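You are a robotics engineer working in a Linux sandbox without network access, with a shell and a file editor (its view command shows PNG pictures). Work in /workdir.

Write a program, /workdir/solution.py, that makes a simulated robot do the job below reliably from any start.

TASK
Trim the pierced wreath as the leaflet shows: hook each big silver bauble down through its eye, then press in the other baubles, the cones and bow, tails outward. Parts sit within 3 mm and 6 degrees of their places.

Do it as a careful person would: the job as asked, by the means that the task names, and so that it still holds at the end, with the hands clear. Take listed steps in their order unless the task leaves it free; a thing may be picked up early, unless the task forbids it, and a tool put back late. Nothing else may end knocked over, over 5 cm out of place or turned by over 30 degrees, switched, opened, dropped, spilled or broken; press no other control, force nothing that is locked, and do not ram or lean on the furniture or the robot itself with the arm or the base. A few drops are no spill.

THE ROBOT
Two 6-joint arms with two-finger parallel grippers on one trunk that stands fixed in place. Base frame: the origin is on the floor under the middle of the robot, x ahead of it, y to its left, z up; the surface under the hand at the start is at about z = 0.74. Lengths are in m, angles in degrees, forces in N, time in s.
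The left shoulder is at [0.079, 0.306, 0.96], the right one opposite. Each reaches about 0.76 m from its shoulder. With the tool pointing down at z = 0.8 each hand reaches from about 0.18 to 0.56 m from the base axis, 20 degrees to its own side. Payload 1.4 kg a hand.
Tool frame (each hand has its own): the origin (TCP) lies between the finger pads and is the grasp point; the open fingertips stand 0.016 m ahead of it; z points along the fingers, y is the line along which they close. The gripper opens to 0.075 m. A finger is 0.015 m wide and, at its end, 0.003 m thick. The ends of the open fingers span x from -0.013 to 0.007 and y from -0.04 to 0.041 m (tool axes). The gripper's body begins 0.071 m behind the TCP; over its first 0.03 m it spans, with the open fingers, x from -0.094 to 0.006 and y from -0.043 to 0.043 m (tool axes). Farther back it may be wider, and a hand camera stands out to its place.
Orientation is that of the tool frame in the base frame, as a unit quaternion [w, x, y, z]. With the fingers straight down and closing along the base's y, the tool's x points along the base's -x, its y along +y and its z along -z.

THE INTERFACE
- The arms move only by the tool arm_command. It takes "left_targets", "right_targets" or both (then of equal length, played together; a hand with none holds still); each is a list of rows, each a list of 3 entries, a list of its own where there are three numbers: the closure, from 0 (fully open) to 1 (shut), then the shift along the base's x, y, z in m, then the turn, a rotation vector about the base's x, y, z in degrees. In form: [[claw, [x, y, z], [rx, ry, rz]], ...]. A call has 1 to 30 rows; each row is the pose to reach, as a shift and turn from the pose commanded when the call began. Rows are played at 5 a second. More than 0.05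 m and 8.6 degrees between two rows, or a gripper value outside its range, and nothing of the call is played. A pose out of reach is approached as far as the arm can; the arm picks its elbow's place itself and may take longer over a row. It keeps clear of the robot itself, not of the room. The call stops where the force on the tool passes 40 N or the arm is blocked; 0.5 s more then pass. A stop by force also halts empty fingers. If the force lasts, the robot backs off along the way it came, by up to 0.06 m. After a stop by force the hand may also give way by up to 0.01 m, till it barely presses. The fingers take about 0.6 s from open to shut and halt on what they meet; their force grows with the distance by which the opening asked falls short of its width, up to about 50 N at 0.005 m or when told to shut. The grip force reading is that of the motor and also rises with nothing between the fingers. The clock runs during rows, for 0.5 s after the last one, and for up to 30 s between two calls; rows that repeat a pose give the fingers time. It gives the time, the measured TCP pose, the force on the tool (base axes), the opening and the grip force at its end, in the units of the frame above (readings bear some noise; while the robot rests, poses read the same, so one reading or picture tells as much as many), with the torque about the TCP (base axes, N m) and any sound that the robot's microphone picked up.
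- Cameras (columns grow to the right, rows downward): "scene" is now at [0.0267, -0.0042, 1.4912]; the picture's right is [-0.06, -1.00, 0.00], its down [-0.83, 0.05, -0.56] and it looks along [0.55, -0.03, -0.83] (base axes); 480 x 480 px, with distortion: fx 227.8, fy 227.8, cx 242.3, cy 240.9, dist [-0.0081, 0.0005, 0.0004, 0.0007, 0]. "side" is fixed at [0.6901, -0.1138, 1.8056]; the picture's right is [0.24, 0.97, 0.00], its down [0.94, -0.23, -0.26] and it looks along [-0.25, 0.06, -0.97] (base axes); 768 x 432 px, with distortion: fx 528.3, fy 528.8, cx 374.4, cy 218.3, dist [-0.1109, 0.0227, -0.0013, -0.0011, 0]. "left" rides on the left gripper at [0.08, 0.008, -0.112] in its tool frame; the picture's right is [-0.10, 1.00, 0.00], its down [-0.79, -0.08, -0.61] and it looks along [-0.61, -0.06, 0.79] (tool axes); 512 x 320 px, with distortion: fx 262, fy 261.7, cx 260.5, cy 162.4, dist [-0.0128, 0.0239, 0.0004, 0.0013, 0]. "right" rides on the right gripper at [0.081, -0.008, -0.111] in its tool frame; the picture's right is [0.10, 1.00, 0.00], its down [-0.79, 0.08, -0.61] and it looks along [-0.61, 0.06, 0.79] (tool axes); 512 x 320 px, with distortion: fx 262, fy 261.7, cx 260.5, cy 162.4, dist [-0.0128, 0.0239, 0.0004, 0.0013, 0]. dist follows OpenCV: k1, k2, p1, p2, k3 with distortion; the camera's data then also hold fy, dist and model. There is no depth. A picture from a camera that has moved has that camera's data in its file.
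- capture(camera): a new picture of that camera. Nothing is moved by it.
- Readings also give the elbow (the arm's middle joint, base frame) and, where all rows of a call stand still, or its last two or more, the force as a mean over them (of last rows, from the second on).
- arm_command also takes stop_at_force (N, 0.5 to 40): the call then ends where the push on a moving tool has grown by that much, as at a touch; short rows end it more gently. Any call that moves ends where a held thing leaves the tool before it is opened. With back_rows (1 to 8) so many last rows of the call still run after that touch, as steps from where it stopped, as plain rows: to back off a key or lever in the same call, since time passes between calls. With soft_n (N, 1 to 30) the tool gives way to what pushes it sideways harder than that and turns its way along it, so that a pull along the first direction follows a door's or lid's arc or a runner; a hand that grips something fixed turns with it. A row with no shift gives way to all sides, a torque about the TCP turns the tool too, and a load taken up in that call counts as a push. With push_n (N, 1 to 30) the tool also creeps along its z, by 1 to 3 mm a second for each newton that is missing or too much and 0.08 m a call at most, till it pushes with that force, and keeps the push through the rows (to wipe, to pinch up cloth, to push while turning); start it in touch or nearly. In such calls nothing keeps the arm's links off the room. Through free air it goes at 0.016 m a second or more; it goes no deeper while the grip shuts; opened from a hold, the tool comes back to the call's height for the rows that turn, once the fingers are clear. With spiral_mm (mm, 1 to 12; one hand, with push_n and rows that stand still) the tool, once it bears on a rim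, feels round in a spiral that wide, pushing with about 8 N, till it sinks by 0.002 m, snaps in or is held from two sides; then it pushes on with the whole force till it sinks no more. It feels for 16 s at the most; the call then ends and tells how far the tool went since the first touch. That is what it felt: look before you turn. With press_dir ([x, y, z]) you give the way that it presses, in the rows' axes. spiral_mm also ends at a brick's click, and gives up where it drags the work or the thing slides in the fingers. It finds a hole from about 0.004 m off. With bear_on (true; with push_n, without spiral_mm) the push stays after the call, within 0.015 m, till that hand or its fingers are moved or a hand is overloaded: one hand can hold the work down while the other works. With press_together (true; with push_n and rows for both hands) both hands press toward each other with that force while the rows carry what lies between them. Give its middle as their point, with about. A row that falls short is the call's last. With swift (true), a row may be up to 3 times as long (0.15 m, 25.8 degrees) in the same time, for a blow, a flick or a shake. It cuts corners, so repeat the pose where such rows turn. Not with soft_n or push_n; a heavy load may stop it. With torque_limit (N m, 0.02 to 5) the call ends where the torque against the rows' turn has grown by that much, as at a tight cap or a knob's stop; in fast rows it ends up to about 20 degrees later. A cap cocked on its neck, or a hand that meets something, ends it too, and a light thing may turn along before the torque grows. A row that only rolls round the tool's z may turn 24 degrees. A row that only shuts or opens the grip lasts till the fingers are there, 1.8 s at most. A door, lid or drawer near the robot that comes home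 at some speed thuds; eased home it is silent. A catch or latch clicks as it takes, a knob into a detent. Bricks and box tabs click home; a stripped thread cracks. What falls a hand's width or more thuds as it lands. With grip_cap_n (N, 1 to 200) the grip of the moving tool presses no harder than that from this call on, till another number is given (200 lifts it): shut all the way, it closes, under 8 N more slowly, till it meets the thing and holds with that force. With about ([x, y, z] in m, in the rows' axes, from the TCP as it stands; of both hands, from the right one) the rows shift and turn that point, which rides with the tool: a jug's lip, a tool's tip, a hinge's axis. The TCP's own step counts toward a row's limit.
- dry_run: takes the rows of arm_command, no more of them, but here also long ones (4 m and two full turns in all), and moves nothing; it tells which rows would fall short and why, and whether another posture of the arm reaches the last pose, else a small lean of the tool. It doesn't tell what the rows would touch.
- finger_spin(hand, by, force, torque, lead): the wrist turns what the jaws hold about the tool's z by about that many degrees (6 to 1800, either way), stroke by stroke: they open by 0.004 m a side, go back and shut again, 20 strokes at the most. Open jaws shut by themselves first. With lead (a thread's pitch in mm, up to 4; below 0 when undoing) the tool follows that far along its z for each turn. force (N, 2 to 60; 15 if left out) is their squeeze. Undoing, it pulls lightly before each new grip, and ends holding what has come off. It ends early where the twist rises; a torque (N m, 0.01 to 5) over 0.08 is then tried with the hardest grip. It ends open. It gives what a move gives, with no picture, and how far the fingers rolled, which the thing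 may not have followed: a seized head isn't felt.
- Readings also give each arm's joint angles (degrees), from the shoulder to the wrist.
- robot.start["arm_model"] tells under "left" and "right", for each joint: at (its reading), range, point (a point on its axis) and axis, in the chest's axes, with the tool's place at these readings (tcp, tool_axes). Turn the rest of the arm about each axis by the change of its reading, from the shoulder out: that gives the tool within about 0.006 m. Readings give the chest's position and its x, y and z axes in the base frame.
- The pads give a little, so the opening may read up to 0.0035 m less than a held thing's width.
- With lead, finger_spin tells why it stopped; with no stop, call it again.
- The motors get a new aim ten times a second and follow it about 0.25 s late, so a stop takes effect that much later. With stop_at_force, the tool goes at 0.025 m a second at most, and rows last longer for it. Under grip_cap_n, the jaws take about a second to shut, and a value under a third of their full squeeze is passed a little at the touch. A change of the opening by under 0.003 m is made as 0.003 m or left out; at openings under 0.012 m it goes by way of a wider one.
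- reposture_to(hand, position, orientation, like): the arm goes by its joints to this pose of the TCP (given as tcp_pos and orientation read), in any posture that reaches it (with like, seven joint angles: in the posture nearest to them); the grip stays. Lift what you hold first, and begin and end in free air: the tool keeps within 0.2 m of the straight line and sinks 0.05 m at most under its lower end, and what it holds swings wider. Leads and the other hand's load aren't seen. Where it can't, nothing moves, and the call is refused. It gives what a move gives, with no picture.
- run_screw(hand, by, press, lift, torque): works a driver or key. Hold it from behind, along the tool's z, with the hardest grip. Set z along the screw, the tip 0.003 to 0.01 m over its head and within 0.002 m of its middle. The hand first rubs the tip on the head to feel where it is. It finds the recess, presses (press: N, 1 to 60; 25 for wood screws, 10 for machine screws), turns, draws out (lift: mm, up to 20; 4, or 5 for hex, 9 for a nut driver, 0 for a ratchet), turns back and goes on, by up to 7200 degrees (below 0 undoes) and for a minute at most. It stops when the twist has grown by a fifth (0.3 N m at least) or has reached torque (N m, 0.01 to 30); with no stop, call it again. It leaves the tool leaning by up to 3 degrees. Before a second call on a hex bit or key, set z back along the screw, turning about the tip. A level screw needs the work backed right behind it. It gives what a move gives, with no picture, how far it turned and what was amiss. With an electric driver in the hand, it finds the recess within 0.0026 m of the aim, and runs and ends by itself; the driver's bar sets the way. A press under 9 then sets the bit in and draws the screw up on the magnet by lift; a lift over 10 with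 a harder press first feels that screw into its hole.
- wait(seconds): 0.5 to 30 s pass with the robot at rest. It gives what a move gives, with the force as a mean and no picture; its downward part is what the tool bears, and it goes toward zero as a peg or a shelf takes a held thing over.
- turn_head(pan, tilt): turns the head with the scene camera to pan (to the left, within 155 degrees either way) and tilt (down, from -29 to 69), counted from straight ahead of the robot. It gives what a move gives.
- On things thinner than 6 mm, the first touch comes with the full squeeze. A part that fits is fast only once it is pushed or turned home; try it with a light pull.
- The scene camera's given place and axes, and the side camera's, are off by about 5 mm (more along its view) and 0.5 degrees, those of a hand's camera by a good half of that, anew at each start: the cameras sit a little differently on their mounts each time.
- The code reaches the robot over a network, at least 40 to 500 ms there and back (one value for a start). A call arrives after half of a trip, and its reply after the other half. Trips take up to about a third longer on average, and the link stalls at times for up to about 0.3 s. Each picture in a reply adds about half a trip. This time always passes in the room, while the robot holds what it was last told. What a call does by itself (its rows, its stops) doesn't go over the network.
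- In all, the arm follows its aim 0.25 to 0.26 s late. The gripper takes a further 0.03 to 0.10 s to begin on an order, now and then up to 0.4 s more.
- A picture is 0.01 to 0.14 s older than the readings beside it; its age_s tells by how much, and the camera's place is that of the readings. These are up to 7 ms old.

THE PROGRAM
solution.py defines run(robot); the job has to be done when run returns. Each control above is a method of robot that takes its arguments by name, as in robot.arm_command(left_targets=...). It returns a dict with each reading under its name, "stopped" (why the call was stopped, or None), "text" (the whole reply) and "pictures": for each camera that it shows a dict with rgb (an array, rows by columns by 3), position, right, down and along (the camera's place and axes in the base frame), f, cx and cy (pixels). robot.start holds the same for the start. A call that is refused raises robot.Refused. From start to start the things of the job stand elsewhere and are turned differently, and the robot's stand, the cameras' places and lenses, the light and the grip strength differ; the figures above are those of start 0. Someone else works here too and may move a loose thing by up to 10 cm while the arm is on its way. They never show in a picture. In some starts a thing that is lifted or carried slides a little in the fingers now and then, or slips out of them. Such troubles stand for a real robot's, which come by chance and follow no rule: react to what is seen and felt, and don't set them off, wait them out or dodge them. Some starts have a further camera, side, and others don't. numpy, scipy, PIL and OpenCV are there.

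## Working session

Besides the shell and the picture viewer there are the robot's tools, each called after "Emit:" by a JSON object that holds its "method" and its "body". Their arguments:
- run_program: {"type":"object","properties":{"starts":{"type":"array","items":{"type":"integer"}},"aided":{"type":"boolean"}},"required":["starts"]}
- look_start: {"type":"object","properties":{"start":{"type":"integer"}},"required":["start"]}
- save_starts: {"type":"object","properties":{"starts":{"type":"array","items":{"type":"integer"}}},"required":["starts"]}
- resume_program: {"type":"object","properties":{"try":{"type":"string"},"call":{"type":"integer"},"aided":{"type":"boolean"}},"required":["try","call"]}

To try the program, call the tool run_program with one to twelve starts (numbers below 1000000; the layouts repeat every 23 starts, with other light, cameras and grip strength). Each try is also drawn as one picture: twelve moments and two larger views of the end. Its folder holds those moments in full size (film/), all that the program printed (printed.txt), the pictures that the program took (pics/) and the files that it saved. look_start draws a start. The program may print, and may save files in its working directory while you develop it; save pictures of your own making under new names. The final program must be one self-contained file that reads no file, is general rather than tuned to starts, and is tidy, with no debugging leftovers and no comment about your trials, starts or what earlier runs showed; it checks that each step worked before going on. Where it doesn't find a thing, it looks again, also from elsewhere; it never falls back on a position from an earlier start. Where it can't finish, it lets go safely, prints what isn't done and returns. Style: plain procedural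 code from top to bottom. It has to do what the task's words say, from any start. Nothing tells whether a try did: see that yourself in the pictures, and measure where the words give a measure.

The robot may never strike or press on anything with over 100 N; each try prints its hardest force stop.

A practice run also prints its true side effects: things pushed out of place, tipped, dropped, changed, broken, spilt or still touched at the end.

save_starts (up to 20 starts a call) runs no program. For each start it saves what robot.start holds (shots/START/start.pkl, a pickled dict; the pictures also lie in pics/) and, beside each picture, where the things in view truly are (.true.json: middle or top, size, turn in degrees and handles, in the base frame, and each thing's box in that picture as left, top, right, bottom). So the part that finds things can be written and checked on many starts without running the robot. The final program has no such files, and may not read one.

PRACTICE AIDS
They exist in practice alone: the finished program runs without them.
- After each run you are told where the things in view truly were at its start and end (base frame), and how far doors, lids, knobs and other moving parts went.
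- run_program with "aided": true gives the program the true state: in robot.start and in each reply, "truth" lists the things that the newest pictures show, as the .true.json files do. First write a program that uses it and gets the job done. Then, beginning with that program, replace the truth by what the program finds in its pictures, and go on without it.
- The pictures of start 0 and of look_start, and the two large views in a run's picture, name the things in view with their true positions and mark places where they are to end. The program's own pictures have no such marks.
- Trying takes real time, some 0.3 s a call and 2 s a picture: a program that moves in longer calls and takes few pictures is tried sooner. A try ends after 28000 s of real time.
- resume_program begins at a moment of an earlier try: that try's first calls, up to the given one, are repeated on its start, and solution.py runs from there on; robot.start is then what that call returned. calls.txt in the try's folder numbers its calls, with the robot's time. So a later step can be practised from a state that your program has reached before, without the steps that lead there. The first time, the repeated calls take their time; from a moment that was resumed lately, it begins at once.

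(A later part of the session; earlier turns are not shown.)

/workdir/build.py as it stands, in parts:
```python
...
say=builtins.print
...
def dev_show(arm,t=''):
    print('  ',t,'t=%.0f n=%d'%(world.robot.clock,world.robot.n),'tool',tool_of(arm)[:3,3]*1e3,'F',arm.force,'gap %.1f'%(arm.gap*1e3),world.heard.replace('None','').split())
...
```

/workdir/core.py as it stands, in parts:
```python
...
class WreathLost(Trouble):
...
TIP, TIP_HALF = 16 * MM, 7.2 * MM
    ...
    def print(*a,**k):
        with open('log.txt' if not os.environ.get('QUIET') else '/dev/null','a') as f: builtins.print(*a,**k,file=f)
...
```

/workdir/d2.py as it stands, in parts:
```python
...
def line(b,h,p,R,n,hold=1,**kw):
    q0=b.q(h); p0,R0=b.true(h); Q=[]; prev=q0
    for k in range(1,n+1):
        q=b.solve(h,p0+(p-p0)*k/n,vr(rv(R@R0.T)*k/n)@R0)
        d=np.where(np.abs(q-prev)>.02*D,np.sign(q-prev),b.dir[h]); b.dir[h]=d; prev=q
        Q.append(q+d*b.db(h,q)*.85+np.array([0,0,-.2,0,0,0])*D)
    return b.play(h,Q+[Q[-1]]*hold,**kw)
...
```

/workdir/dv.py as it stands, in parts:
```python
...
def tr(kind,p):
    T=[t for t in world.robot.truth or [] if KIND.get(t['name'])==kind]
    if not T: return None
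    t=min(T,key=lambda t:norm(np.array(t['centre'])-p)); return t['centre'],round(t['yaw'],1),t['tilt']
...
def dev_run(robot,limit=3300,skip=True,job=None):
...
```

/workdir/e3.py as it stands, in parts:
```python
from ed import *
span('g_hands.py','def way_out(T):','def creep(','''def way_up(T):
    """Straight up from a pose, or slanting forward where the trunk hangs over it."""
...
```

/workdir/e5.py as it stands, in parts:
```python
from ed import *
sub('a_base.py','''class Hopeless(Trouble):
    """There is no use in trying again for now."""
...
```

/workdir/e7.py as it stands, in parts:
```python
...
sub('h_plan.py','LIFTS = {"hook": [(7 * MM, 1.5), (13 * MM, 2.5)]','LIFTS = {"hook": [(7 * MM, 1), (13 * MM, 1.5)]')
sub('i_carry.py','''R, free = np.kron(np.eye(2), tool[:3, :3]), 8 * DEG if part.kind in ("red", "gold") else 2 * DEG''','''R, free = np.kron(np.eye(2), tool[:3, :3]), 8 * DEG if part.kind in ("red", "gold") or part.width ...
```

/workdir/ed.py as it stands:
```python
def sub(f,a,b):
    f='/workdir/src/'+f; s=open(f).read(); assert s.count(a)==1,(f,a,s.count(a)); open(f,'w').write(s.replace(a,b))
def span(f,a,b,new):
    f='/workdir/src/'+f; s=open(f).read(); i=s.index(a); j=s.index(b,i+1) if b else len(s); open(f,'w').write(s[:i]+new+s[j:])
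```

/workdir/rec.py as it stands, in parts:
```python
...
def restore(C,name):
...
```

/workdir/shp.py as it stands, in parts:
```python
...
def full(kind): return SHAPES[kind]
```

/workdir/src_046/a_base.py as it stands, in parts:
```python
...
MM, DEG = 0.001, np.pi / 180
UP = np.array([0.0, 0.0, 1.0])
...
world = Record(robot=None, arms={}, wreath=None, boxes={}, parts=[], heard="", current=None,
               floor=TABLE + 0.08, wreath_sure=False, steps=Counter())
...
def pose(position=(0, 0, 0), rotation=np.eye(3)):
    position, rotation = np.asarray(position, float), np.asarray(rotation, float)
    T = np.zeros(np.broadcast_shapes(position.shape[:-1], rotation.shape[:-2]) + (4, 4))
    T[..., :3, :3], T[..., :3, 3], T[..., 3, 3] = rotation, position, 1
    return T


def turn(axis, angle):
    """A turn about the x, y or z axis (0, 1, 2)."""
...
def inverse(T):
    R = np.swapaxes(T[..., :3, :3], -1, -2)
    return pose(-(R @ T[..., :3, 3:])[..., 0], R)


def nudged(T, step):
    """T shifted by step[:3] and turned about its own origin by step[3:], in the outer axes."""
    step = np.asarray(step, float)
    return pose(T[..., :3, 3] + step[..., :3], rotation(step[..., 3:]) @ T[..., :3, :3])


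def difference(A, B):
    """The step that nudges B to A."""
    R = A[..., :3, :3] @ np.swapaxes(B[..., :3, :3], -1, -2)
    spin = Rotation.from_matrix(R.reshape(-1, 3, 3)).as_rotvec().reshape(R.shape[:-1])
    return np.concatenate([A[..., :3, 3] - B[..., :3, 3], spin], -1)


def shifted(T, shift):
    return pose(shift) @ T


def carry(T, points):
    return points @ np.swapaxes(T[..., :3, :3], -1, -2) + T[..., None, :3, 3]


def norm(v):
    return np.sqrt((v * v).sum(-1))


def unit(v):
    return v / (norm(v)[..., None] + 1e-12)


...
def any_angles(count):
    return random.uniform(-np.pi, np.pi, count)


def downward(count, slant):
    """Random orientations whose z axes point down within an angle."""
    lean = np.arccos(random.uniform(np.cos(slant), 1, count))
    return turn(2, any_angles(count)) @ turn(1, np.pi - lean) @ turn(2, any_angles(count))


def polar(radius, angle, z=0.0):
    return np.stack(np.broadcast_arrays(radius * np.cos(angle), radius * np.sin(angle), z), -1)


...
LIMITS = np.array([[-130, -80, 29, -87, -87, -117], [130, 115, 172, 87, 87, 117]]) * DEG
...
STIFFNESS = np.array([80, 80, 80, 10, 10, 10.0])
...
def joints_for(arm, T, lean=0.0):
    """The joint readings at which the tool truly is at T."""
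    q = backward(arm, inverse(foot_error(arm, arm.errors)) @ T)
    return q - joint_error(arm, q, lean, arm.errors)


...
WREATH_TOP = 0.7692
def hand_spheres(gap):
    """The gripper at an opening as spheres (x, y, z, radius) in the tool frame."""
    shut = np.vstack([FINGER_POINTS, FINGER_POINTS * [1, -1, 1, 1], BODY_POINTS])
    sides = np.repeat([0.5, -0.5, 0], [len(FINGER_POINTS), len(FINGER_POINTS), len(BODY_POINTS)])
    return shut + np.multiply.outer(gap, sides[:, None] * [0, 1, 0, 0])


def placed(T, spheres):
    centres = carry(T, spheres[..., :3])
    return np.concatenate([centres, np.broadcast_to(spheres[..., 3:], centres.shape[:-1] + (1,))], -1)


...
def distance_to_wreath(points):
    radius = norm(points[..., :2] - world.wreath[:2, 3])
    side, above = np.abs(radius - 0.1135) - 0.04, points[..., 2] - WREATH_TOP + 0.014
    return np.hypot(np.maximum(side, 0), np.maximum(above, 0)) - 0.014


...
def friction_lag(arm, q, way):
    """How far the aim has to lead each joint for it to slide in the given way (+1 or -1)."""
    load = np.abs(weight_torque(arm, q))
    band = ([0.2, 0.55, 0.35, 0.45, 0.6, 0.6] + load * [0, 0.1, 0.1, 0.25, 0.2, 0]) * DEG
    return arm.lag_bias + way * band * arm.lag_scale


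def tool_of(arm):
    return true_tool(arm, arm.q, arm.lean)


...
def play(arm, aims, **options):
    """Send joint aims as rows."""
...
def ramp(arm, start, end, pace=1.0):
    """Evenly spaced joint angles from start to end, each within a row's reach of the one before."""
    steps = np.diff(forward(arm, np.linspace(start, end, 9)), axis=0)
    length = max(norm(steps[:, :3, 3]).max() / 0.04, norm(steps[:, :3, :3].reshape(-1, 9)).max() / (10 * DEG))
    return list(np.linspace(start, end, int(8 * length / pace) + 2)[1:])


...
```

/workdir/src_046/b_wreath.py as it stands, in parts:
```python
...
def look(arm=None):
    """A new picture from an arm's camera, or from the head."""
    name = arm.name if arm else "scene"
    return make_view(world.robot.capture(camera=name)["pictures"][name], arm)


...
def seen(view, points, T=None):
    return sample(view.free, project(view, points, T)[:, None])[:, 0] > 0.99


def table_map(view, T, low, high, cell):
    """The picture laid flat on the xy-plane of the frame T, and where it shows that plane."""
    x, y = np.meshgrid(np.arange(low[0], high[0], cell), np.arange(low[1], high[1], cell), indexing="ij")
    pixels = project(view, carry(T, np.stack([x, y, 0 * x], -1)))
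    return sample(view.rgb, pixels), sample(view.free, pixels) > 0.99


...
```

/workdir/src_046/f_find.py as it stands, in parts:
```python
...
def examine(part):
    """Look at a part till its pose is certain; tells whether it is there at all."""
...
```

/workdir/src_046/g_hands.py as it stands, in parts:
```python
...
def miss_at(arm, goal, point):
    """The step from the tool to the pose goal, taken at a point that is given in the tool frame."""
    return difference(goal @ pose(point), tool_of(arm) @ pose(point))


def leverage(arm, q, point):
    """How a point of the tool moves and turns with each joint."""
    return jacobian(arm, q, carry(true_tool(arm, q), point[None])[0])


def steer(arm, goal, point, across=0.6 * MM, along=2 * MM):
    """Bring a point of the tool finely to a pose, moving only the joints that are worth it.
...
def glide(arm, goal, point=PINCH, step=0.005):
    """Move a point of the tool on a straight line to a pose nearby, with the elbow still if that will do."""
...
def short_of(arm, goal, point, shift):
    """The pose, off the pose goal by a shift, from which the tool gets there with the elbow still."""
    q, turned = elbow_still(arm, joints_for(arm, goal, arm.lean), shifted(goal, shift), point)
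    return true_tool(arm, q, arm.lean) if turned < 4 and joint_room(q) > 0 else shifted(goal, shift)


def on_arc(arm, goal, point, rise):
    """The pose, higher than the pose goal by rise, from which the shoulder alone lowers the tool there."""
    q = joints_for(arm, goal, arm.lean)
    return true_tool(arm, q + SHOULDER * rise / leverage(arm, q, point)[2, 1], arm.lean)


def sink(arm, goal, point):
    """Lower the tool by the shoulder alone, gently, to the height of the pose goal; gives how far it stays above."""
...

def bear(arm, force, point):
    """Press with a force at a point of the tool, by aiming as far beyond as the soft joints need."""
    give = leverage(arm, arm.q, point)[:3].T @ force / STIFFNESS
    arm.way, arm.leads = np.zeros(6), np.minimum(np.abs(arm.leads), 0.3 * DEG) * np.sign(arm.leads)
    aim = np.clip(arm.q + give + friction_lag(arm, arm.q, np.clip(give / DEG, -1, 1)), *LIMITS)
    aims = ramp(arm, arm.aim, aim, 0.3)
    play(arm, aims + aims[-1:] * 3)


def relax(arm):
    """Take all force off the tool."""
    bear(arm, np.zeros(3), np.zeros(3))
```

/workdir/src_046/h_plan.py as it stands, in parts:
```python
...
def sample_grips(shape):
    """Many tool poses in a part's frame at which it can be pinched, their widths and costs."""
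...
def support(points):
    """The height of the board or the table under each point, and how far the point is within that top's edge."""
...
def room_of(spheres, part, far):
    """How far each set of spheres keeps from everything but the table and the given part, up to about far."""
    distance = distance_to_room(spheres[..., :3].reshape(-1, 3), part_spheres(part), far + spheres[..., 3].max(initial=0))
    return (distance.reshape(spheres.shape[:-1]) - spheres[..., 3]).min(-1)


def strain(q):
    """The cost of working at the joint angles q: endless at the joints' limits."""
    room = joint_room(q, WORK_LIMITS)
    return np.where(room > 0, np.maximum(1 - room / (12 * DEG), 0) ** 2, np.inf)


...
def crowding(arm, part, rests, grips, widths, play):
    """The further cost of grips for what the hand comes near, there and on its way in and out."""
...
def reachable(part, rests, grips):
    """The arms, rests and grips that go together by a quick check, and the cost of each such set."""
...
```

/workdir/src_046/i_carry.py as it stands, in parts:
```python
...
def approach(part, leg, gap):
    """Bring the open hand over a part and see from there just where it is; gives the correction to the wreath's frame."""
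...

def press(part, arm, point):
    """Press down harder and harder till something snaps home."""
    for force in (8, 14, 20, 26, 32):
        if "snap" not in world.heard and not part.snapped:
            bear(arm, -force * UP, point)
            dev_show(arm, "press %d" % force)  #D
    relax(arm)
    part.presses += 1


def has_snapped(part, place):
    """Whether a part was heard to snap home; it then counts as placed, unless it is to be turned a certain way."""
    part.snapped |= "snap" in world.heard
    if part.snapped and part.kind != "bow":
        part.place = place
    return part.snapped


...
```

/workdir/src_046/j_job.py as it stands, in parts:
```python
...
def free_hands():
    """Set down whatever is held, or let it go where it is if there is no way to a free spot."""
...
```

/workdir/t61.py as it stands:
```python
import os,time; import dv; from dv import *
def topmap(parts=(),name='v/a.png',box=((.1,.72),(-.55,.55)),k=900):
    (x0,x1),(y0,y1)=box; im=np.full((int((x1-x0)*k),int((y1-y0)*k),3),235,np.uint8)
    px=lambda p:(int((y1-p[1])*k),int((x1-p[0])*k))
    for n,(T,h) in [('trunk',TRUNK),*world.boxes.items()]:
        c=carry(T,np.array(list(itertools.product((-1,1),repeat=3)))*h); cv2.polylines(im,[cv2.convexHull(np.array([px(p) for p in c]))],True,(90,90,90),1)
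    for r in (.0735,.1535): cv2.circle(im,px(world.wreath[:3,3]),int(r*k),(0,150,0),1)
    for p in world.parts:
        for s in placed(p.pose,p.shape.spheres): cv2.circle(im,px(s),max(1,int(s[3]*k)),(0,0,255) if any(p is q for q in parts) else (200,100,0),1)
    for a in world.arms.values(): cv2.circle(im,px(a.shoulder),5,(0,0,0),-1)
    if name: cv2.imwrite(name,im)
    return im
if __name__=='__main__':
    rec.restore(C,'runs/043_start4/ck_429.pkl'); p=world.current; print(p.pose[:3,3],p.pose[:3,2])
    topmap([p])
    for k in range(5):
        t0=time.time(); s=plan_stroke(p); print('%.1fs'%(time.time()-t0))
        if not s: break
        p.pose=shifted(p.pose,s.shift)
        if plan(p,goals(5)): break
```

View /workdir/v/a.png

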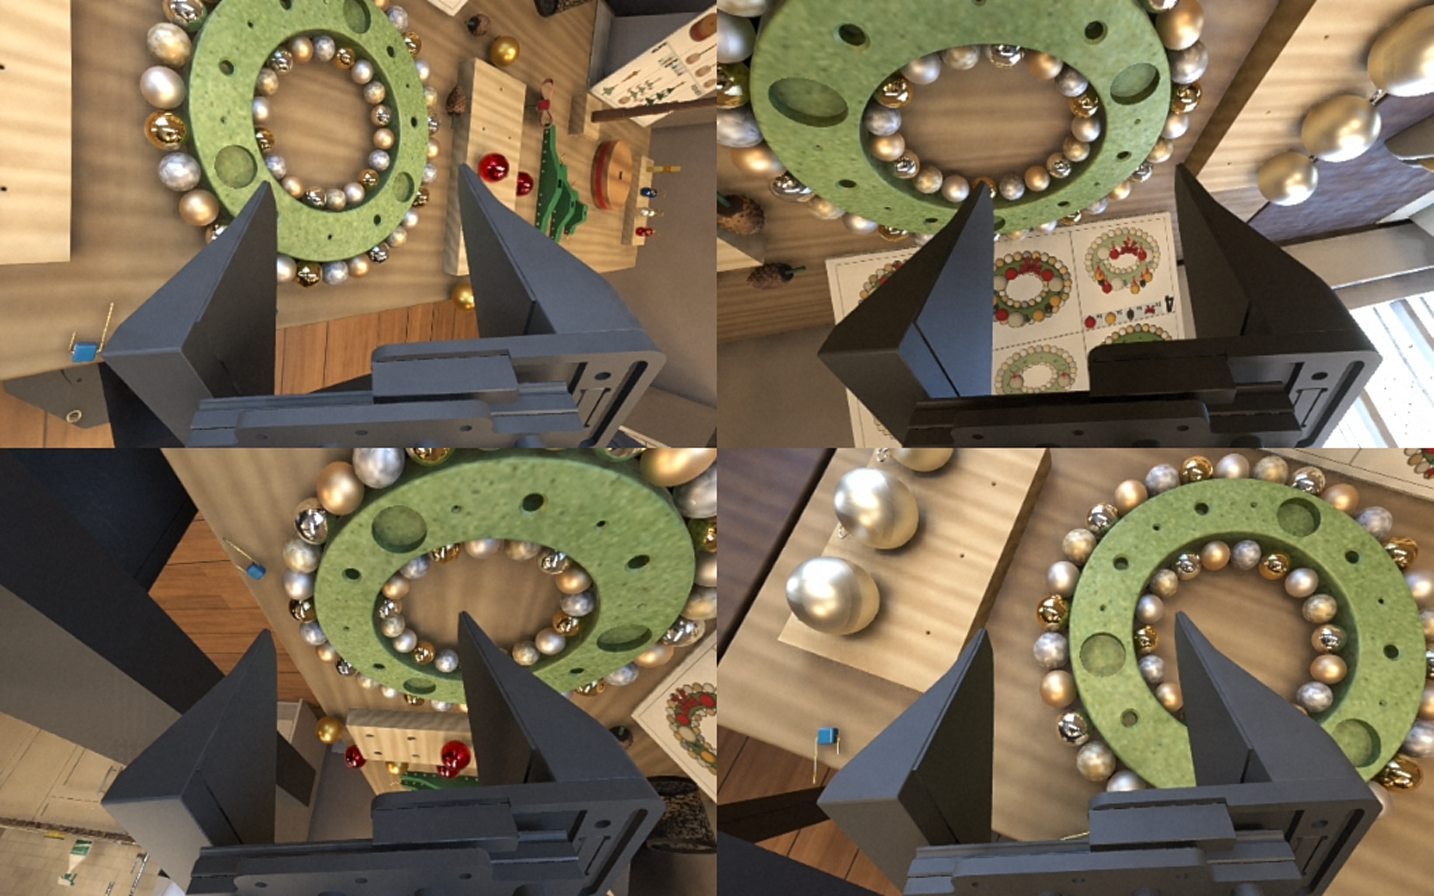

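```bash
cd /workdir && cat > t67.py <<'EOF'
from t61 import *
import glob
ims=[]
for f in sorted(glob.glob('runs/046_start2[3-5]/d_*_hand_*.pkl')):
    rec.restore(C,f)
    for v in [p for p in world.parts if p.holder][0].views:
        e=carry(inverse(world.wreath),v.pose[None,:3,3])[0]
        s=seen(v,carry(world.wreath,polar(.07,np.arange(12)*.52))).mean()
        if s>.6 and norm(e[:2])/e[2]<.7:
            im,fr=table_map(v,world.wreath@pose([0,0,-.018]),[-.19,-.19],[.19,.19],.0005)
            im=np.ascontiguousarray(np.clip(im,0,255).astype(np.uint8)[...,::-1])
            for r in (.0595,.067,.1675): cv2.circle(im,(380,380),int(r/.0005),(0,0,255),1)
            ims.append((norm(e[:2])/e[2]-s*.3,im,e))
ims.sort(key=lambda r:r[0]); print([r[2] for r in ims[:2]])
cv2.imwrite('v/a.png',np.hstack([r[1] for r in ims[:2]]))
EOF
python3 t67.py
```

```text
[]Traceback (most recent call last):
  File "/workdir/t67.py", line 15, in <module>
    cv2.imwrite('v/a.png',np.hstack([r[1] for r in ims[:2]]))
                          ~~~~~~~~~^^^^^^^^^^^^^^^^^^^^^^^^^
    return _nx.concatenate(arrs, 1, dtype=dtype, casting=casting)
           ~~~~~~~~~~~~~~~^^^^^^^^^^^^^^^^^^^^^^^^^^^^^^^^^^^^^^^
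ValueError: need at least one array to concatenate
```

View /workdir/v/a.png

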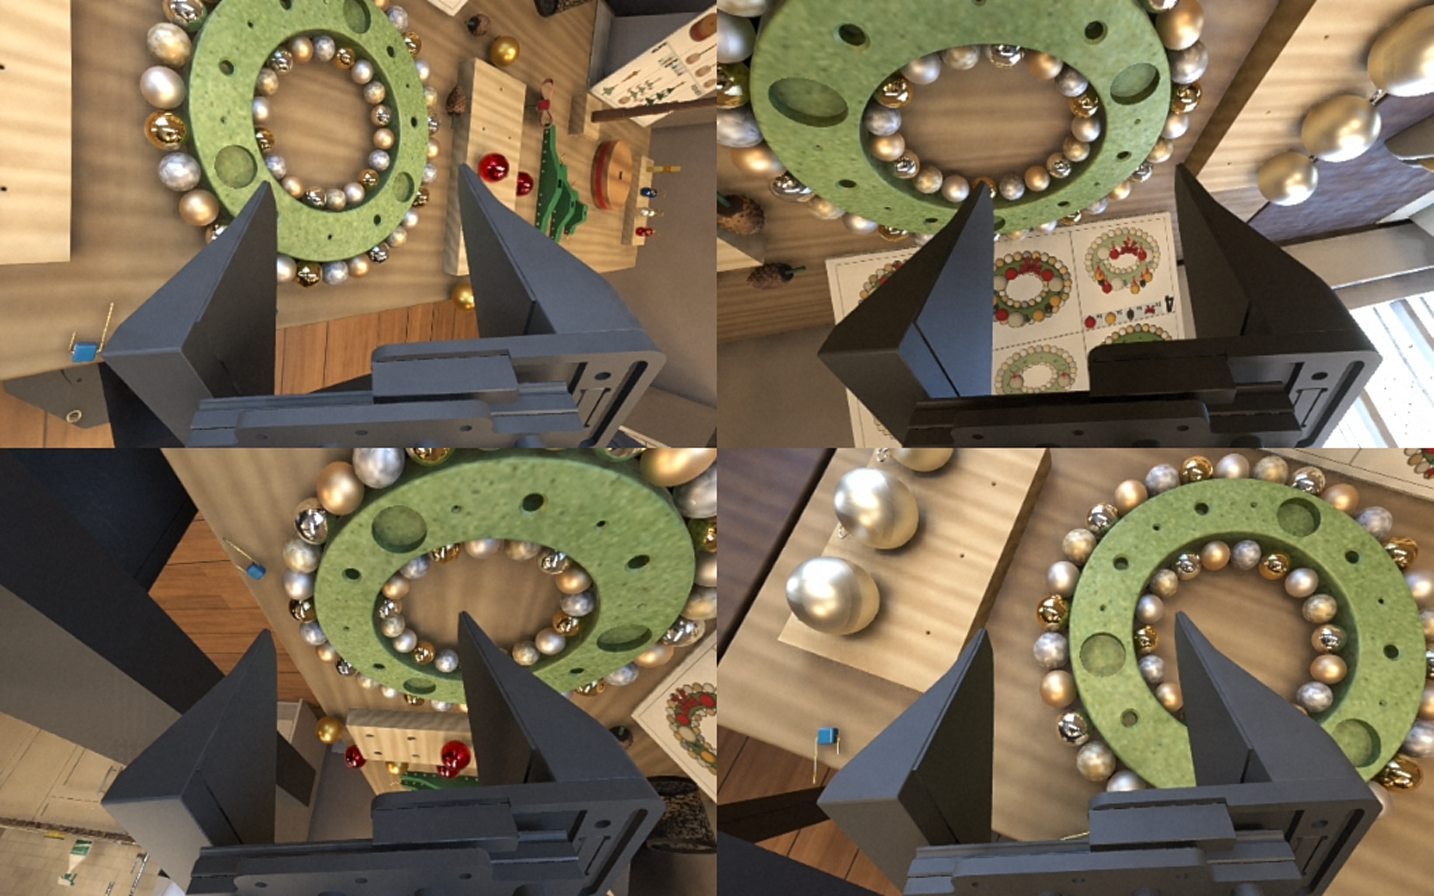

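```bash
cd /workdir && sed -i 's/if s>.6 and norm(e\[:2\])\/e\[2\]<.7:/if s>.3:/; s/-s\*.3/-s*.8/' t67.py && python3 t67.py && python3 -c "
import cv2; im=cv2.imread('v/a.png'); cv2.imwrite('v/a.png',cv2.resize(im,None,fx=.8,fy=.8,interpolation=cv2.INTER_AREA))"
```

```text
[array([ 0.05, -0.08,  0.19]), array([-0.06, -0.09,  0.18])]
```

View /workdir/v/a.png

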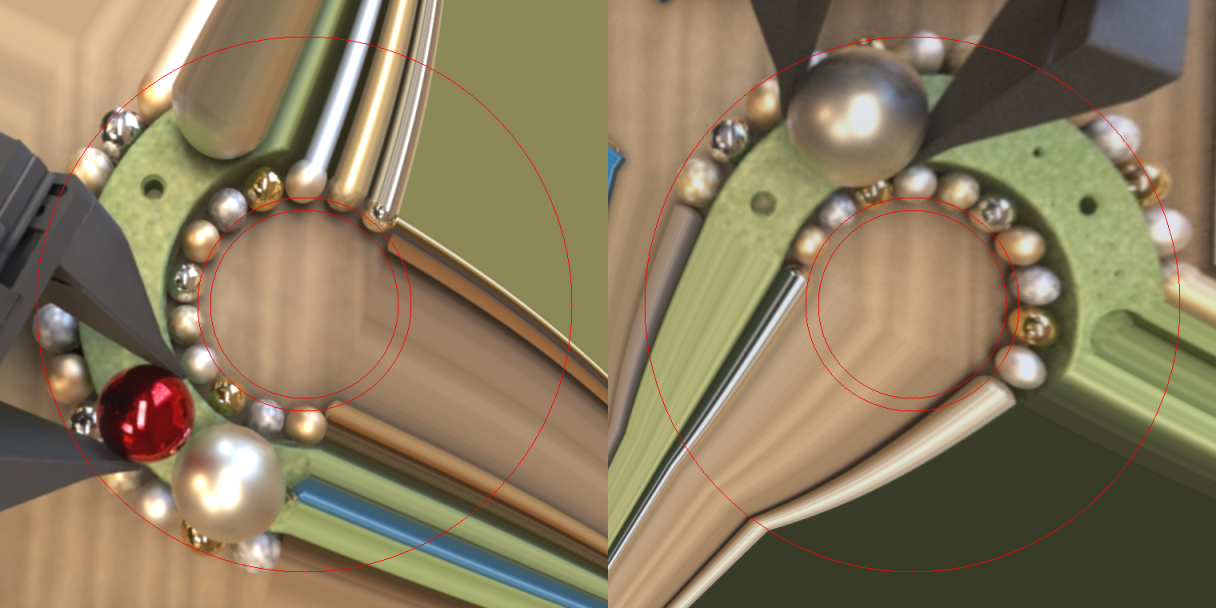

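```bash
cd /workdir && python3 - <<'EOF'
from ed import *
sub('a_base.py','''    side, above = np.abs(radius - 0.1135) - 0.04, points[..., 2] - WREATH_TOP + 0.014
    return np.hypot(np.maximum(side, 0), np.maximum(above, 0)) - 0.014''','''    side, above = np.abs(radius - 0.115) - 0.039, points[..., 2] - WREATH_TOP + 0.013
    return np.hypot(np.maximum(side, 0), np.maximum(above, 0)) - 0.013''')
span('g_hands.py','def bear(','def relax(','''def aim_to_press(arm, q, force, point):
    """The aim at which the soft joints, at the angles q, press with a force at a point of the tool."""
    give = leverage(arm, q, point)[:3].T @ force / STIFFNESS
    return np.clip(q + give + friction_lag(arm, q, np.clip(give / DEG, -1, 1)), *LIMITS)


def bear(arm, force, point, peak=None):
    """Press with a force at a point of the tool, after a short push with the force peak if one is given."""
    arm.way, arm.leads = np.zeros(6), np.minimum(np.abs(arm.leads), 0.3 * DEG) * np.sign(arm.leads)
    aims, pace = [arm.aim], 0.3 if peak is None else 0.6
    for push in [force] if peak is None else [peak, force]:
        aims += ramp(arm, aims[-1], aim := aim_to_press(arm, arm.q, push, point), pace) + [aim] * 3
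    play(arm, aims[1:])


''')
span('i_carry.py','def press(','def has_snapped(','''def press(part, arm, point):
    """Push down harder and harder till something snaps home. An aim far beyond the tool would stop the arm as blocked,
    so the pushes are short and no harder than its posture allows."""
    levers = leverage(arm, arm.q, point)[:3]
    most = 0.2 / norm(levers @ (levers[2] / STIFFNESS))
    part.presses += 1
    for force in (8, 14, 20, 26, 32):
        if "snap" not in world.heard and not part.snapped:
            bear(arm, -4 * UP, point, -min(force, most) * UP)
            dev_show(arm, "press %d" % min(force, most))  #D
    relax(arm)


''')
EOF
python3 build.py; cat > x_drag.py <<'EOF'
import sys; sys.path.insert(0,'/workdir')
import dv; from dv import *
import os,re
def job():
    s=int(re.search(r'start(\d+)',os.getcwd()).group(1)); conds=[(4,0,0),(4,2,0),(2,1,0),(6,3,40),(4,2,40)]; n=0
    for k in range(7):
        H=[p for p in world.parts if p.kind=='hook' and abs(p.pose[2,1])>.9 and p.failures<2]
        part=world.current=H[k%len(H)]; N,L,spin=conds[(n+s)%5]; tag='X %d %s'%(s,(N,L,spin))
        try:
            if not examine(part) or abs(part.pose[2,1])<.9: part.failures+=1; continue
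            t0=tr('hook',part.pose[:3,3]); c=part.pose[:3,3]; top=c+4*MM*UP
            T=downward(6000,50*DEG); tips=hand_spheres(0); tips=tips[tips[:,2]==TIP,:3]
            P=carry(T,tips); w=np.exp(-(P[...,2]-P[...,2].min(1,keepdims=True))/(1.5*MM)); low=(P*w[...,None]).sum(1)/w.sum(1)[:,None]; low[:,2]=P[...,2].min(1)
            T[:,:3,3]=top-low; best=(np.inf,)
            for shift in polar(.035,any_angles(8)):
                end=nudged(part.pose,np.r_[shift,0,0,spin*DEG])
                if room_of(placed(end[None],part.shape.spheres),part,.02)[0]<.01 or support(end[None,:3,3])[1][0]<0: continue
                for arm in world.arms.values():
                    k_=np.flatnonzero(np.isfinite(strain(joints_for(arm,T)))); k_=k_[np.argsort(T[k_,2,2])[:100]]
                    if not len(k_): continue
                    G=inverse(part.pose)@T[k_]; z=np.zeros(len(k_))
                    co=sum(crowding(arm,part,R[None][0*k_],G,z,z) for R in (part.pose,end))+3*(1+T[k_,2,2])
                    if co.min()<best[0]: best=co.min(),Record(arm=arm,grip=G[co.argmin()],width=0,shift=shift,point=carry(inverse(T[k_[co.argmin()]]),top[None])[0])
            if len(best)<2: part.failures+=1; continue
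            leg=best[1]; arm=leg.arm; point=leg.point; n+=1
            approach(part,leg,0); goal=part.pose@leg.grip; tag+=' %s tilt %.0f'%(arm.name[0],np.arccos(-goal[2,2])/DEG)
            ready=short_of(arm,goal,point,.02*UP); glide(arm,ready,point,.008); steer(arm,ready,point,1.5*MM,4*MM)
            near=on_arc(arm,goal,point,2.5*MM); glide(arm,near,point); steer(arm,near,point,MM,2*MM); sink(arm,goal,point); bear(arm,-N*UP,point)
            tag+=' miss %s'%np.round(miss_at(arm,goal,point)[:3]*1e3,1)
            S=tool_of(arm)@pose(point); line=joints_for(arm,nudged(S,np.linspace(0,1,12)[:,None]*np.r_[leg.shift,0,0,spin*DEG])@pose(-point),arm.lean); line+=arm.q-line[0]
            way=np.sign(line[-1]-line[0]); F=-N*UP+L*unit(leg.shift)
            aims=[q+leverage(arm,q,point)[:3].T@F/STIFFNESS+friction_lag(arm,q,way) for q in line]
            aims=ramp(arm,arm.aim,aims[0],.3)+aims; play(arm,aims+aims[-1:]*3)
            d=difference(tool_of(arm)@pose(point),S); tag+=' want %s tool %s %.0f'%(np.round(leg.shift[:2]*1e3),np.round(d[:3]*1e3),d[5]/DEG)
            bear(arm,-N*UP,point); relax(arm); glide(arm,shifted(tool_of(arm),.04*UP),point,.008)
            look(arm); part.pose=nudged(part.pose,np.r_[d[:2],0,0,0,d[5]]); t1=tr('hook',part.pose[:3,3])
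            P0=part.pose.copy(); examine(part); e=difference(part.pose,P0)
            say(tag,'slip',np.round(e[:2]*1e3),'%.0f'%(e[5]/DEG),t1[2])
        except Trouble as t:
            say(tag,'FAIL',str(t)[-90:]); part.failures+=1; free_hands()
def run(robot): dv.dev_run(robot,limit=520,job=job)
EOF
cp x_drag.py solution.py
```

```text
(no output)
```

Emit:
{"method": "run_program", "body": {"starts": [0,1,2], "aided": true}}

```text
start 0: the program ran to its end; ended at 337 s after 165 calls; force stops 0; side effects: none; picture: runs/049_start0/film.png
truly, at the start (base frame, m): pierced wreath middle [0.517, -0.013, 0.756], turned -90.0 degrees; big eyed bauble middle [0.408, 0.32, 0.786], turned -151.0 degrees; big eyed bauble middle [0.483, 0.318, 0.786], turned -151.0 degrees; big eyed bauble middle [0.558, 0.316, 0.786], turned -151.0 degrees; beaded wreath hook middle [0.449, 0.187, 0.744], turned 105.0 degrees; capless red bauble middle [0.376, -0.241, 0.782], turned -93.0 degrees; capless gold bauble middle [0.372, -0.312, 0.782], turned -93.0 degrees; beaded wreath hook middle [0.655, 0.193, 0.744], turned -2.0 degrees; capless red bauble middle [0.438, -0.244, 0.782], turned -93.0 degrees; capless gold bauble middle [0.477, -0.416, 0.758], turned -30.0 degrees; beaded wreath hook middle [0.314, 0.227, 0.744], turned 78.0 degrees; capless red bauble middle [0.5, -0.247, 0.782], turned -93.0 degrees; capless gold bauble middle [0.587, -0.402, 0.758], turned 52.0 degrees; stemmed pine cone middle [0.375, -0.427, 0.753], turned -61.0 degrees; stemmed pine cone middle [0.663, -0.216, 0.753], turned -175.0 degrees; velvet bow middle [0.603, -0.289, 0.77], turned -93.0 degrees
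truly, at the end (base frame, m): pierced wreath middle [0.517, -0.013, 0.756], turned -90.0 degrees; big eyed bauble middle [0.411, 0.314, 0.786], turned -149.0 degrees; big eyed bauble middle [0.486, 0.315, 0.786], turned -149.0 degrees; big eyed bauble middle [0.561, 0.315, 0.786], turned -149.0 degrees; beaded wreath hook middle [0.441, 0.191, 0.744], turned 107.0 degrees; capless red bauble middle [0.376, -0.241, 0.782], turned -93.0 degrees; capless gold bauble middle [0.372, -0.312, 0.782], turned -93.0 degrees; beaded wreath hook middle [0.64, 0.193, 0.744], turned 12.0 degrees; capless red bauble middle [0.438, -0.244, 0.782], turned -93.0 degrees; capless gold bauble middle [0.477, -0.416, 0.758], turned -30.0 degrees; beaded wreath hook middle [0.315, 0.228, 0.744], turned 77.0 degrees; capless red bauble middle [0.5, -0.247, 0.782], turned -93.0 degrees; capless gold bauble middle [0.587, -0.402, 0.758], turned 52.0 degrees; stemmed pine cone middle [0.375, -0.427, 0.753], turned -61.0 degrees; stemmed pine cone middle [0.663, -0.216, 0.753], turned -175.0 degrees; velvet bow middle [0.603, -0.289, 0.77], turned -93.0 degrees
X 0 (4, 0, 0) l tilt 20 miss [0.9 1.  2.7] want [-35.  -1.] tool [-33.   6.  -6.] 1 slip [32. -5.] -6 90
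X 0 (4, 2, 0) l tilt 0 miss [ 0.  -0.5  0.9] want [ 26. -24.] tool [ 19. -19.   2.] 1 slip [-18.  18.] -2 90
X 0 (2, 1, 0) l tilt 1 miss [0.4 0.8 0.7] want [-34.   7.] tool [-44.  10.  -6.] 1 slip [0. 0.] 0 90
X 0 (6, 3, 40) l tilt 20 miss [ 2.1 -0.   3.4] want [-31. -16.] tool [-32. -14.  -7.] 40 slip [31. 14.] -38 90
X 0 (4, 2, 40) l tilt 22 miss [ 1.2 -0.6  2.6] want [-16. -31.] tool [-15. -33.  -7.] 40 slip [0. 0.] 0 90
t 336 unfilled [0, 1, 2, 3, 4, 5, 6, 7, 8, 9, 10, 11, 12, 13, 14] steps [0, 0, 0, 0, 0, 0, 0, 0, 0, 0, 0, 0, 0, 0, 0]
bad []

start 1: the program ran to its end; ended at 261 s after 124 calls; force stops 0; side effects: none; picture: runs/049_start1/film.png
truly, at the start (base frame, m): pierced wreath middle [0.467, 0.087, 0.756], turned -90.0 degrees; big eyed bauble middle [0.365, 0.398, 0.786], turned -148.0 degrees; big eyed bauble middle [0.44, 0.399, 0.786], turned -148.0 degrees; big eyed bauble middle [0.515, 0.401, 0.786], turned -148.0 degrees; beaded wreath hook middle [0.263, 0.188, 0.744], turned 53.0 degrees; capless red bauble middle [0.392, -0.299, 0.759], turned 92.0 degrees; capless gold bauble middle [0.677, -0.237, 0.758], turned -15.0 degrees; beaded wreath hook middle [0.302, 0.304, 0.744], turned 29.0 degrees; capless red bauble middle [0.475, -0.116, 0.764], turned 87.0 degrees; capless gold bauble middle [0.392, -0.238, 0.782], turned -90.0 degrees; beaded wreath hook middle [0.617, 0.364, 0.744], turned 111.0 degrees; capless red bauble middle [0.285, -0.315, 0.758], turned 83.0 degrees; capless gold bauble middle [0.559, -0.315, 0.758], turned -61.0 degrees; stemmed pine cone middle [0.342, -0.127, 0.777], turned 101.0 degrees; stemmed pine cone middle [0.461, -0.31, 0.753], turned 90.0 degrees; velvet bow middle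 [0.56, -0.202, 0.77], turned -90.0 degrees
truly, at the end (base frame, m): pierced wreath middle [0.467, 0.087, 0.756], turned -90.0 degrees; big eyed bauble middle [0.365, 0.398, 0.786], turned -148.0 degrees; big eyed bauble middle [0.44, 0.399, 0.786], turned -148.0 degrees; big eyed bauble middle [0.515, 0.401, 0.786], turned -148.0 degrees; beaded wreath hook middle [0.263, 0.187, 0.744], turned 53.0 degrees; capless red bauble middle [0.392, -0.299, 0.759], turned 92.0 degrees; capless gold bauble middle [0.677, -0.237, 0.758], turned -15.0 degrees; beaded wreath hook middle [0.302, 0.302, 0.744], turned 32.0 degrees; capless red bauble middle [0.475, -0.116, 0.764], turned 87.0 degrees; capless gold bauble middle [0.392, -0.238, 0.782], turned -90.0 degrees; beaded wreath hook middle [0.616, 0.363, 0.744], turned 110.0 degrees; capless red bauble middle [0.285, -0.315, 0.758], turned 83.0 degrees; capless gold bauble middle [0.559, -0.315, 0.758], turned -61.0 degrees; stemmed pine cone middle [0.342, -0.127, 0.777], turned 101.0 degrees; stemmed pine cone middle [0.461, -0.31, 0.753], turned 90.0 degrees; velvet bow middle [0.56, -0.202, 0.77], turned -90.0 degrees
X 1 (4, 2, 0) l tilt 15 miss [1.3 0.6 2.9] want [ -8. -34.] tool [-14. -30.  -6.] 1 slip [12. 28.] -2 90
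X 1 (2, 1, 0) l tilt 1 miss [-0.5 -0.6  0. ] want [ 14. -32.] tool [ 20. -33.  -1.] 0 slip [0. 0.] 0 90
X 1 (6, 3, 40) l tilt 0 miss [0.  0.9 1.1] want [ 26. -23.] tool [ 45. -36.  -7.] 40 slip [0. 0.] 0 90
X 1 (4, 2, 40) l tilt 21 miss [1.  1.  2.8] want [-25. -25.] tool [-29. -27.  -8.] 40 slip [26. 27.] -39 90
t 261 unfilled [0, 1, 2, 3, 4, 5, 6, 7, 8, 9, 10, 11, 12, 13, 14] steps [0, 0, 0, 0, 0, 0, 0, 0, 0, 0, 0, 0, 0, 0, 0]
bad []

start 2: the program ran to its end; ended at 327 s after 149 calls; force stops 0; side effects: none; picture: runs/049_start2/film.png
truly, at the start (base frame, m): pierced wreath middle [0.417, -0.063, 0.756], turned -90.0 degrees; big eyed bauble middle [0.329, 0.244, 0.786], turned -149.0 degrees; big eyed bauble middle [0.404, 0.245, 0.786], turned -149.0 degrees; big eyed bauble middle [0.479, 0.245, 0.786], turned -149.0 degrees; beaded wreath hook middle [0.215, 0.219, 0.744], turned 114.0 degrees; capless red bauble middle [0.389, -0.444, 0.758], turned 159.0 degrees; capless gold bauble middle [0.589, -0.364, 0.758], turned -10.0 degrees; beaded wreath hook middle [0.233, 0.128, 0.744], turned -101.0 degrees; capless red bauble middle [0.235, -0.436, 0.758], turned -31.0 degrees; capless gold bauble middle [0.212, -0.322, 0.758], turned -157.0 degrees; beaded wreath hook middle [0.221, 0.0, 0.744], turned 33.0 degrees; capless red bauble middle [0.404, -0.316, 0.782], turned -90.0 degrees; capless gold bauble middle [0.305, -0.448, 0.758], turned 69.0 degrees; stemmed pine cone middle [0.482, -0.267, 0.753], turned 85.0 degrees; stemmed pine cone middle [0.604, -0.301, 0.753], turned 13.0 degrees; velvet bow middle [0.535, -0.5, 0.754], turned 10.0 degrees
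truly, at the end (base frame, m): pierced wreath middle [0.417, -0.063, 0.756], turned -90.0 degrees; big eyed bauble middle [0.329, 0.244, 0.786], turned -149.0 degrees; big eyed bauble middle [0.404, 0.245, 0.786], turned -149.0 degrees; big eyed bauble middle [0.479, 0.245, 0.786], turned -149.0 degrees; beaded wreath hook middle [0.218, 0.22, 0.744], turned 115.0 degrees; capless red bauble middle [0.389, -0.444, 0.758], turned 159.0 degrees; capless gold bauble middle [0.589, -0.364, 0.758], turned -10.0 degrees; beaded wreath hook middle [0.234, 0.126, 0.744], turned -101.0 degrees; capless red bauble middle [0.235, -0.436, 0.758], turned -31.0 degrees; capless gold bauble middle [0.212, -0.322, 0.758], turned -157.0 degrees; capless red bauble middle [0.404, -0.316, 0.782], turned -90.0 degrees; capless gold bauble middle [0.305, -0.448, 0.758], turned 69.0 degrees; stemmed pine cone middle [0.482, -0.267, 0.753], turned 85.0 degrees; stemmed pine cone middle [0.604, -0.301, 0.753], turned 13.0 degrees; velvet bow middle [0.535, -0.5, 0.754], turned 10.0 degrees; long fir bough middle [0.405, -0.567, 0.757], turned 0.0 degrees
X 2 (2, 1, 0) l tilt 8 miss [-0.9  0.   0.4] want [  3. -35.] tool [  8. -38.  -1.] 1 slip [0. 0.] 0 90
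X 2 (6, 3, 40) r tilt 7 miss [-1.4 -0.8  2.3] want [ 4. 35.] tool [10. 39. -7.] 40 slip [0. 0.] 0 90
X 2 (4, 2, 40) l tilt 7 miss [ 1.  -1.2  0.7] want [34.  7.] tool [49. 12. -3.] 40 slip [0. 0.] 0 90
X 2 (4, 0, 0) l tilt 8 miss [0.2 0.8 0.8] want [34. -9.] tool [ 35. -11.  -5.] -0 slip [-32.  11.] -1 90
X 2 (4, 2, 0) l tilt 8 miss [-0.5 -0.2  0.8] want [ 18. -30.] tool [ 30. -37.   0.] 0 slip [0. 0.] 0 90
t 327 unfilled [0, 1, 2, 3, 4, 5, 6, 7, 8, 9, 10, 11, 12, 13, 14] steps [0, 0, 0, 0, 0, 0, 0, 0, 0, 0, 0, 0, 0, 0, 0]
bad []
```

```bash
cd /workdir && cat > t68.py <<'EOF'
from t61 import *
C.print=lambda *a:None
for f in ('046_start23/ck_524','046_start31/ck_987','046_start26/ck_938'):
    rec.restore(C,f'runs/{f}.pkl'); p=world.current; c=world.wreath[:3,3]; say(f,c)
    xs=np.arange(-.045,.046,.015)
    for x in xs[::-1]:
        row=[]
        for y in xs[::-1]:
            if np.hypot(x,y)>.05: row.append('   .   '); continue
            rests=pose([c[0]+x,c[1]+y,.744])@turn(2,np.arange(12)*30*DEG)@turn(0,90*DEG)@pose([0,0,.008])
            rests=rests[room_of(placed(rests,p.shape.spheres),p,.01)>-.002]
            if not len(rests): row.append('   -   '); continue
            p.pose=rests[0]; G=sample_grips(p.shape); P,W,_=G; P=P[W>.01][:3000]
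            a,r,g,co=reachable(p,rests,P); best=np.full(len(rests),np.inf)
            for i,arm in enumerate(world.arms.values()):
                o=np.flatnonzero(a==i); o=o[np.argsort(co[o])][:400]
                if len(o): e=crowding(arm,p,rests[r[o]],P[g[o]],np.full(len(o),.0194),np.full(len(o),PLAY)); np.minimum.at(best,r[o][np.isfinite(e)],np.arccos(-(rests[r[o]]@P[g[o]])[np.isfinite(e),2,2])/DEG)
            row.append('%2d/%2d %2s'%(np.isfinite(best).sum(),len(rests),'%d'%np.median(best[np.isfinite(best)]) if np.isfinite(best).any() else ''))
        say(' | '.join(s.ljust(8) for s in row))
EOF
python3 t68.py
```

```text
046_start23/ck_524 [ 0.52 -0.01  0.77]
   .     |    .     |  2/ 7 25 |  1/ 8 25 |  2/ 7 25 |    .     |    .    
   .     |  5/ 9 19 |  8/12 23 |  8/12 23 |  8/12 23 |  5/ 9 21 |    .    
 3/ 7 16 | 10/12 17 |  9/12 19 |  8/12 20 |  9/12 19 | 10/12 18 |  2/ 7 18
 4/ 8 13 | 10/12 14 | 11/12 16 | 11/12 17 | 10/12 16 | 10/12 13 |  3/ 8 12
 3/ 7 10 | 12/12 12 | 12/12 14 | 12/12 14 | 12/12 13 | 12/12  8 |  3/ 7  8
   .     |  6/ 9  9 | 12/12  9 | 12/12  9 | 12/12  7 |  6/ 9  6 |    .    
   .     |    .     |  4/ 7  8 |  5/ 8  8 |  4/ 7  6 |    .     |    .    
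046_start31/ck_987 [0.52 0.03 0.77]
   .     |    .     |  1/ 7 25 |  1/ 8 24 |  2/ 7 25 |    .     |    .    
   .     |  4/ 9 18 |  8/12 20 |  7/12 20 |  6/12 23 |  5/ 9 23 |    .    
 2/ 7 16 | 10/12 16 | 10/12 17 |  9/12 20 |  9/12 21 | 10/12 20 |  3/ 7 21
 4/ 8 10 | 10/12 11 | 10/12 14 | 10/12 16 | 11/12 18 | 12/12 18 |  5/ 8 16
 3/ 7  7 | 10/12  6 | 12/12  9 | 11/12 13 | 12/12 15 | 12/12 15 |  3/ 7 12
   .     |  5/ 8  5 |  9/12  7 | 10/11  7 | 12/12 10 |  4/ 9 13 |    .    
   .     |    .     |  1/ 3  5 |  1/ 3  6 |  3/ 7  8 |    .     |    .    
046_start26/ck_938 [0.52 0.01 0.77]
   .     |    .     |  1/ 7 31 |  1/ 8 30 |  1/ 7 31 |    .     |    .    
   .     |  3/ 9 29 |  8/12 28 |  7/12 28 |  6/12 30 |  4/ 9 22 |    .    
 1/ 7 28 |  8/12 24 | 10/12 26 | 10/12 26 | 10/12 20 | 11/12 21 |  3/ 7 25
 1/ 8 28 | 10/12 22 | 10/12 23 | 11/12 22 | 12/12 19 | 12/12 18 |  4/ 8 17
 3/ 7 17 | 10/12 18 | 11/12 18 | 12/12 18 | 12/12 16 | 12/12 14 |  3/ 7 12
   .     |  6/ 9 16 | 12/12 16 | 12/12 15 | 12/12 13 |  6/ 9 11 |    .    
   .     |    .     |  4/ 7 13 |  5/ 8 12 |  3/ 7 10 |    .     |    .    
```

```bash
cd /workdir && for s in 23 24 25 28; do grep -B4 "not gripped" runs/046_start$s/log.txt | grep -v MOVED | grep -E "to pass|at grip|closed on 7" | grep -B2 "closed on 7" | cut -c1-230; done | head -40
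```

```text
  to pass [-1.27  0.12 -1.02  0.37 -0.4  -0.61] [19.  0.  0.] [40.  0.  0.] proof 0 ('TRUE', [0.509, -0.118, 0.77], -96.0, 0)
   at grip [ 0.35  0.12 -0.36  0.13  0.19  0.15] t=1120 n=448 tool [494.62  -6.8  845.15] F [ 0.4  0.8 -0.4] gap 16.7 []
   closed on 7.9 t=1122 n=449 tool [493.57  -5.15 842.21] F [0.4 0.8 0.4] gap 0.0 []
   at grip [ 0.77 -0.08  0.57  0.04 -0.14  0.12] t=1170 n=470 tool [504.33   4.92 865.23] F [-4.3  1.7  3.7] gap 16.0 []
   closed on 7.9 t=1173 n=471 tool [503.97   3.78 863.19] F [-2.4  1.4  3.1] gap 0.0 []
   at grip [ 0.94  0.16  0.08  0.11 -0.07 -0.02] t=1199 n=484 tool [521.66  -8.08 877.2 ] F [-0.8  0.9  0.8] gap 16.0 []
   closed on 7.9 t=1201 n=485 tool [522.73  -8.07 879.12] F [-1.4  0.7  1.1] gap 0.0 []
   at grip [ 0.55 -0.14 -0.34  0.08 -0.06  0.07] t=1318 n=621 tool [464.49 102.32 886.39] F [-0.3  0.4  0.9] gap 17.9 []
   closed on 7.9 t=1320 n=622 tool [466.46 101.94 888.11] F [ 1.4 -0.1  0.6] gap 0.0 []
   at grip [ 0.64  0.27  0.14 -0.03  0.08 -0.07] t=723 n=335 tool [404.37 -71.62 859.86] F [-2.2 -3.8  4.8] gap 16.8 []
   closed on 7.9 t=725 n=336 tool [406.14 -70.09 861.57] F [-1.4 -2.2  3.9] gap 0.0 []
   at grip [-0.38 -0.88 -0.43 -0.12  0.23 -0.31] t=914 n=483 tool [472.8  -63.66 863.7 ] F [4.  1.9 1.1] gap 18.0 []
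   closed on 7.9 t=916 n=484 tool [472.16 -64.91 864.15] F [ 1.1  2.1 -0.5] gap 0.0 []
   at grip [0.59 0.23 0.22 0.46 0.44 0.12] t=940 n=499 tool [459.78 -77.15 840.05] F [-3.8  2.   4.1] gap 16.1 []
   closed on 7.9 t=942 n=500 tool [460.1  -77.64 841.16] F [-3.7  1.8  3.6] gap 0.0 []
```

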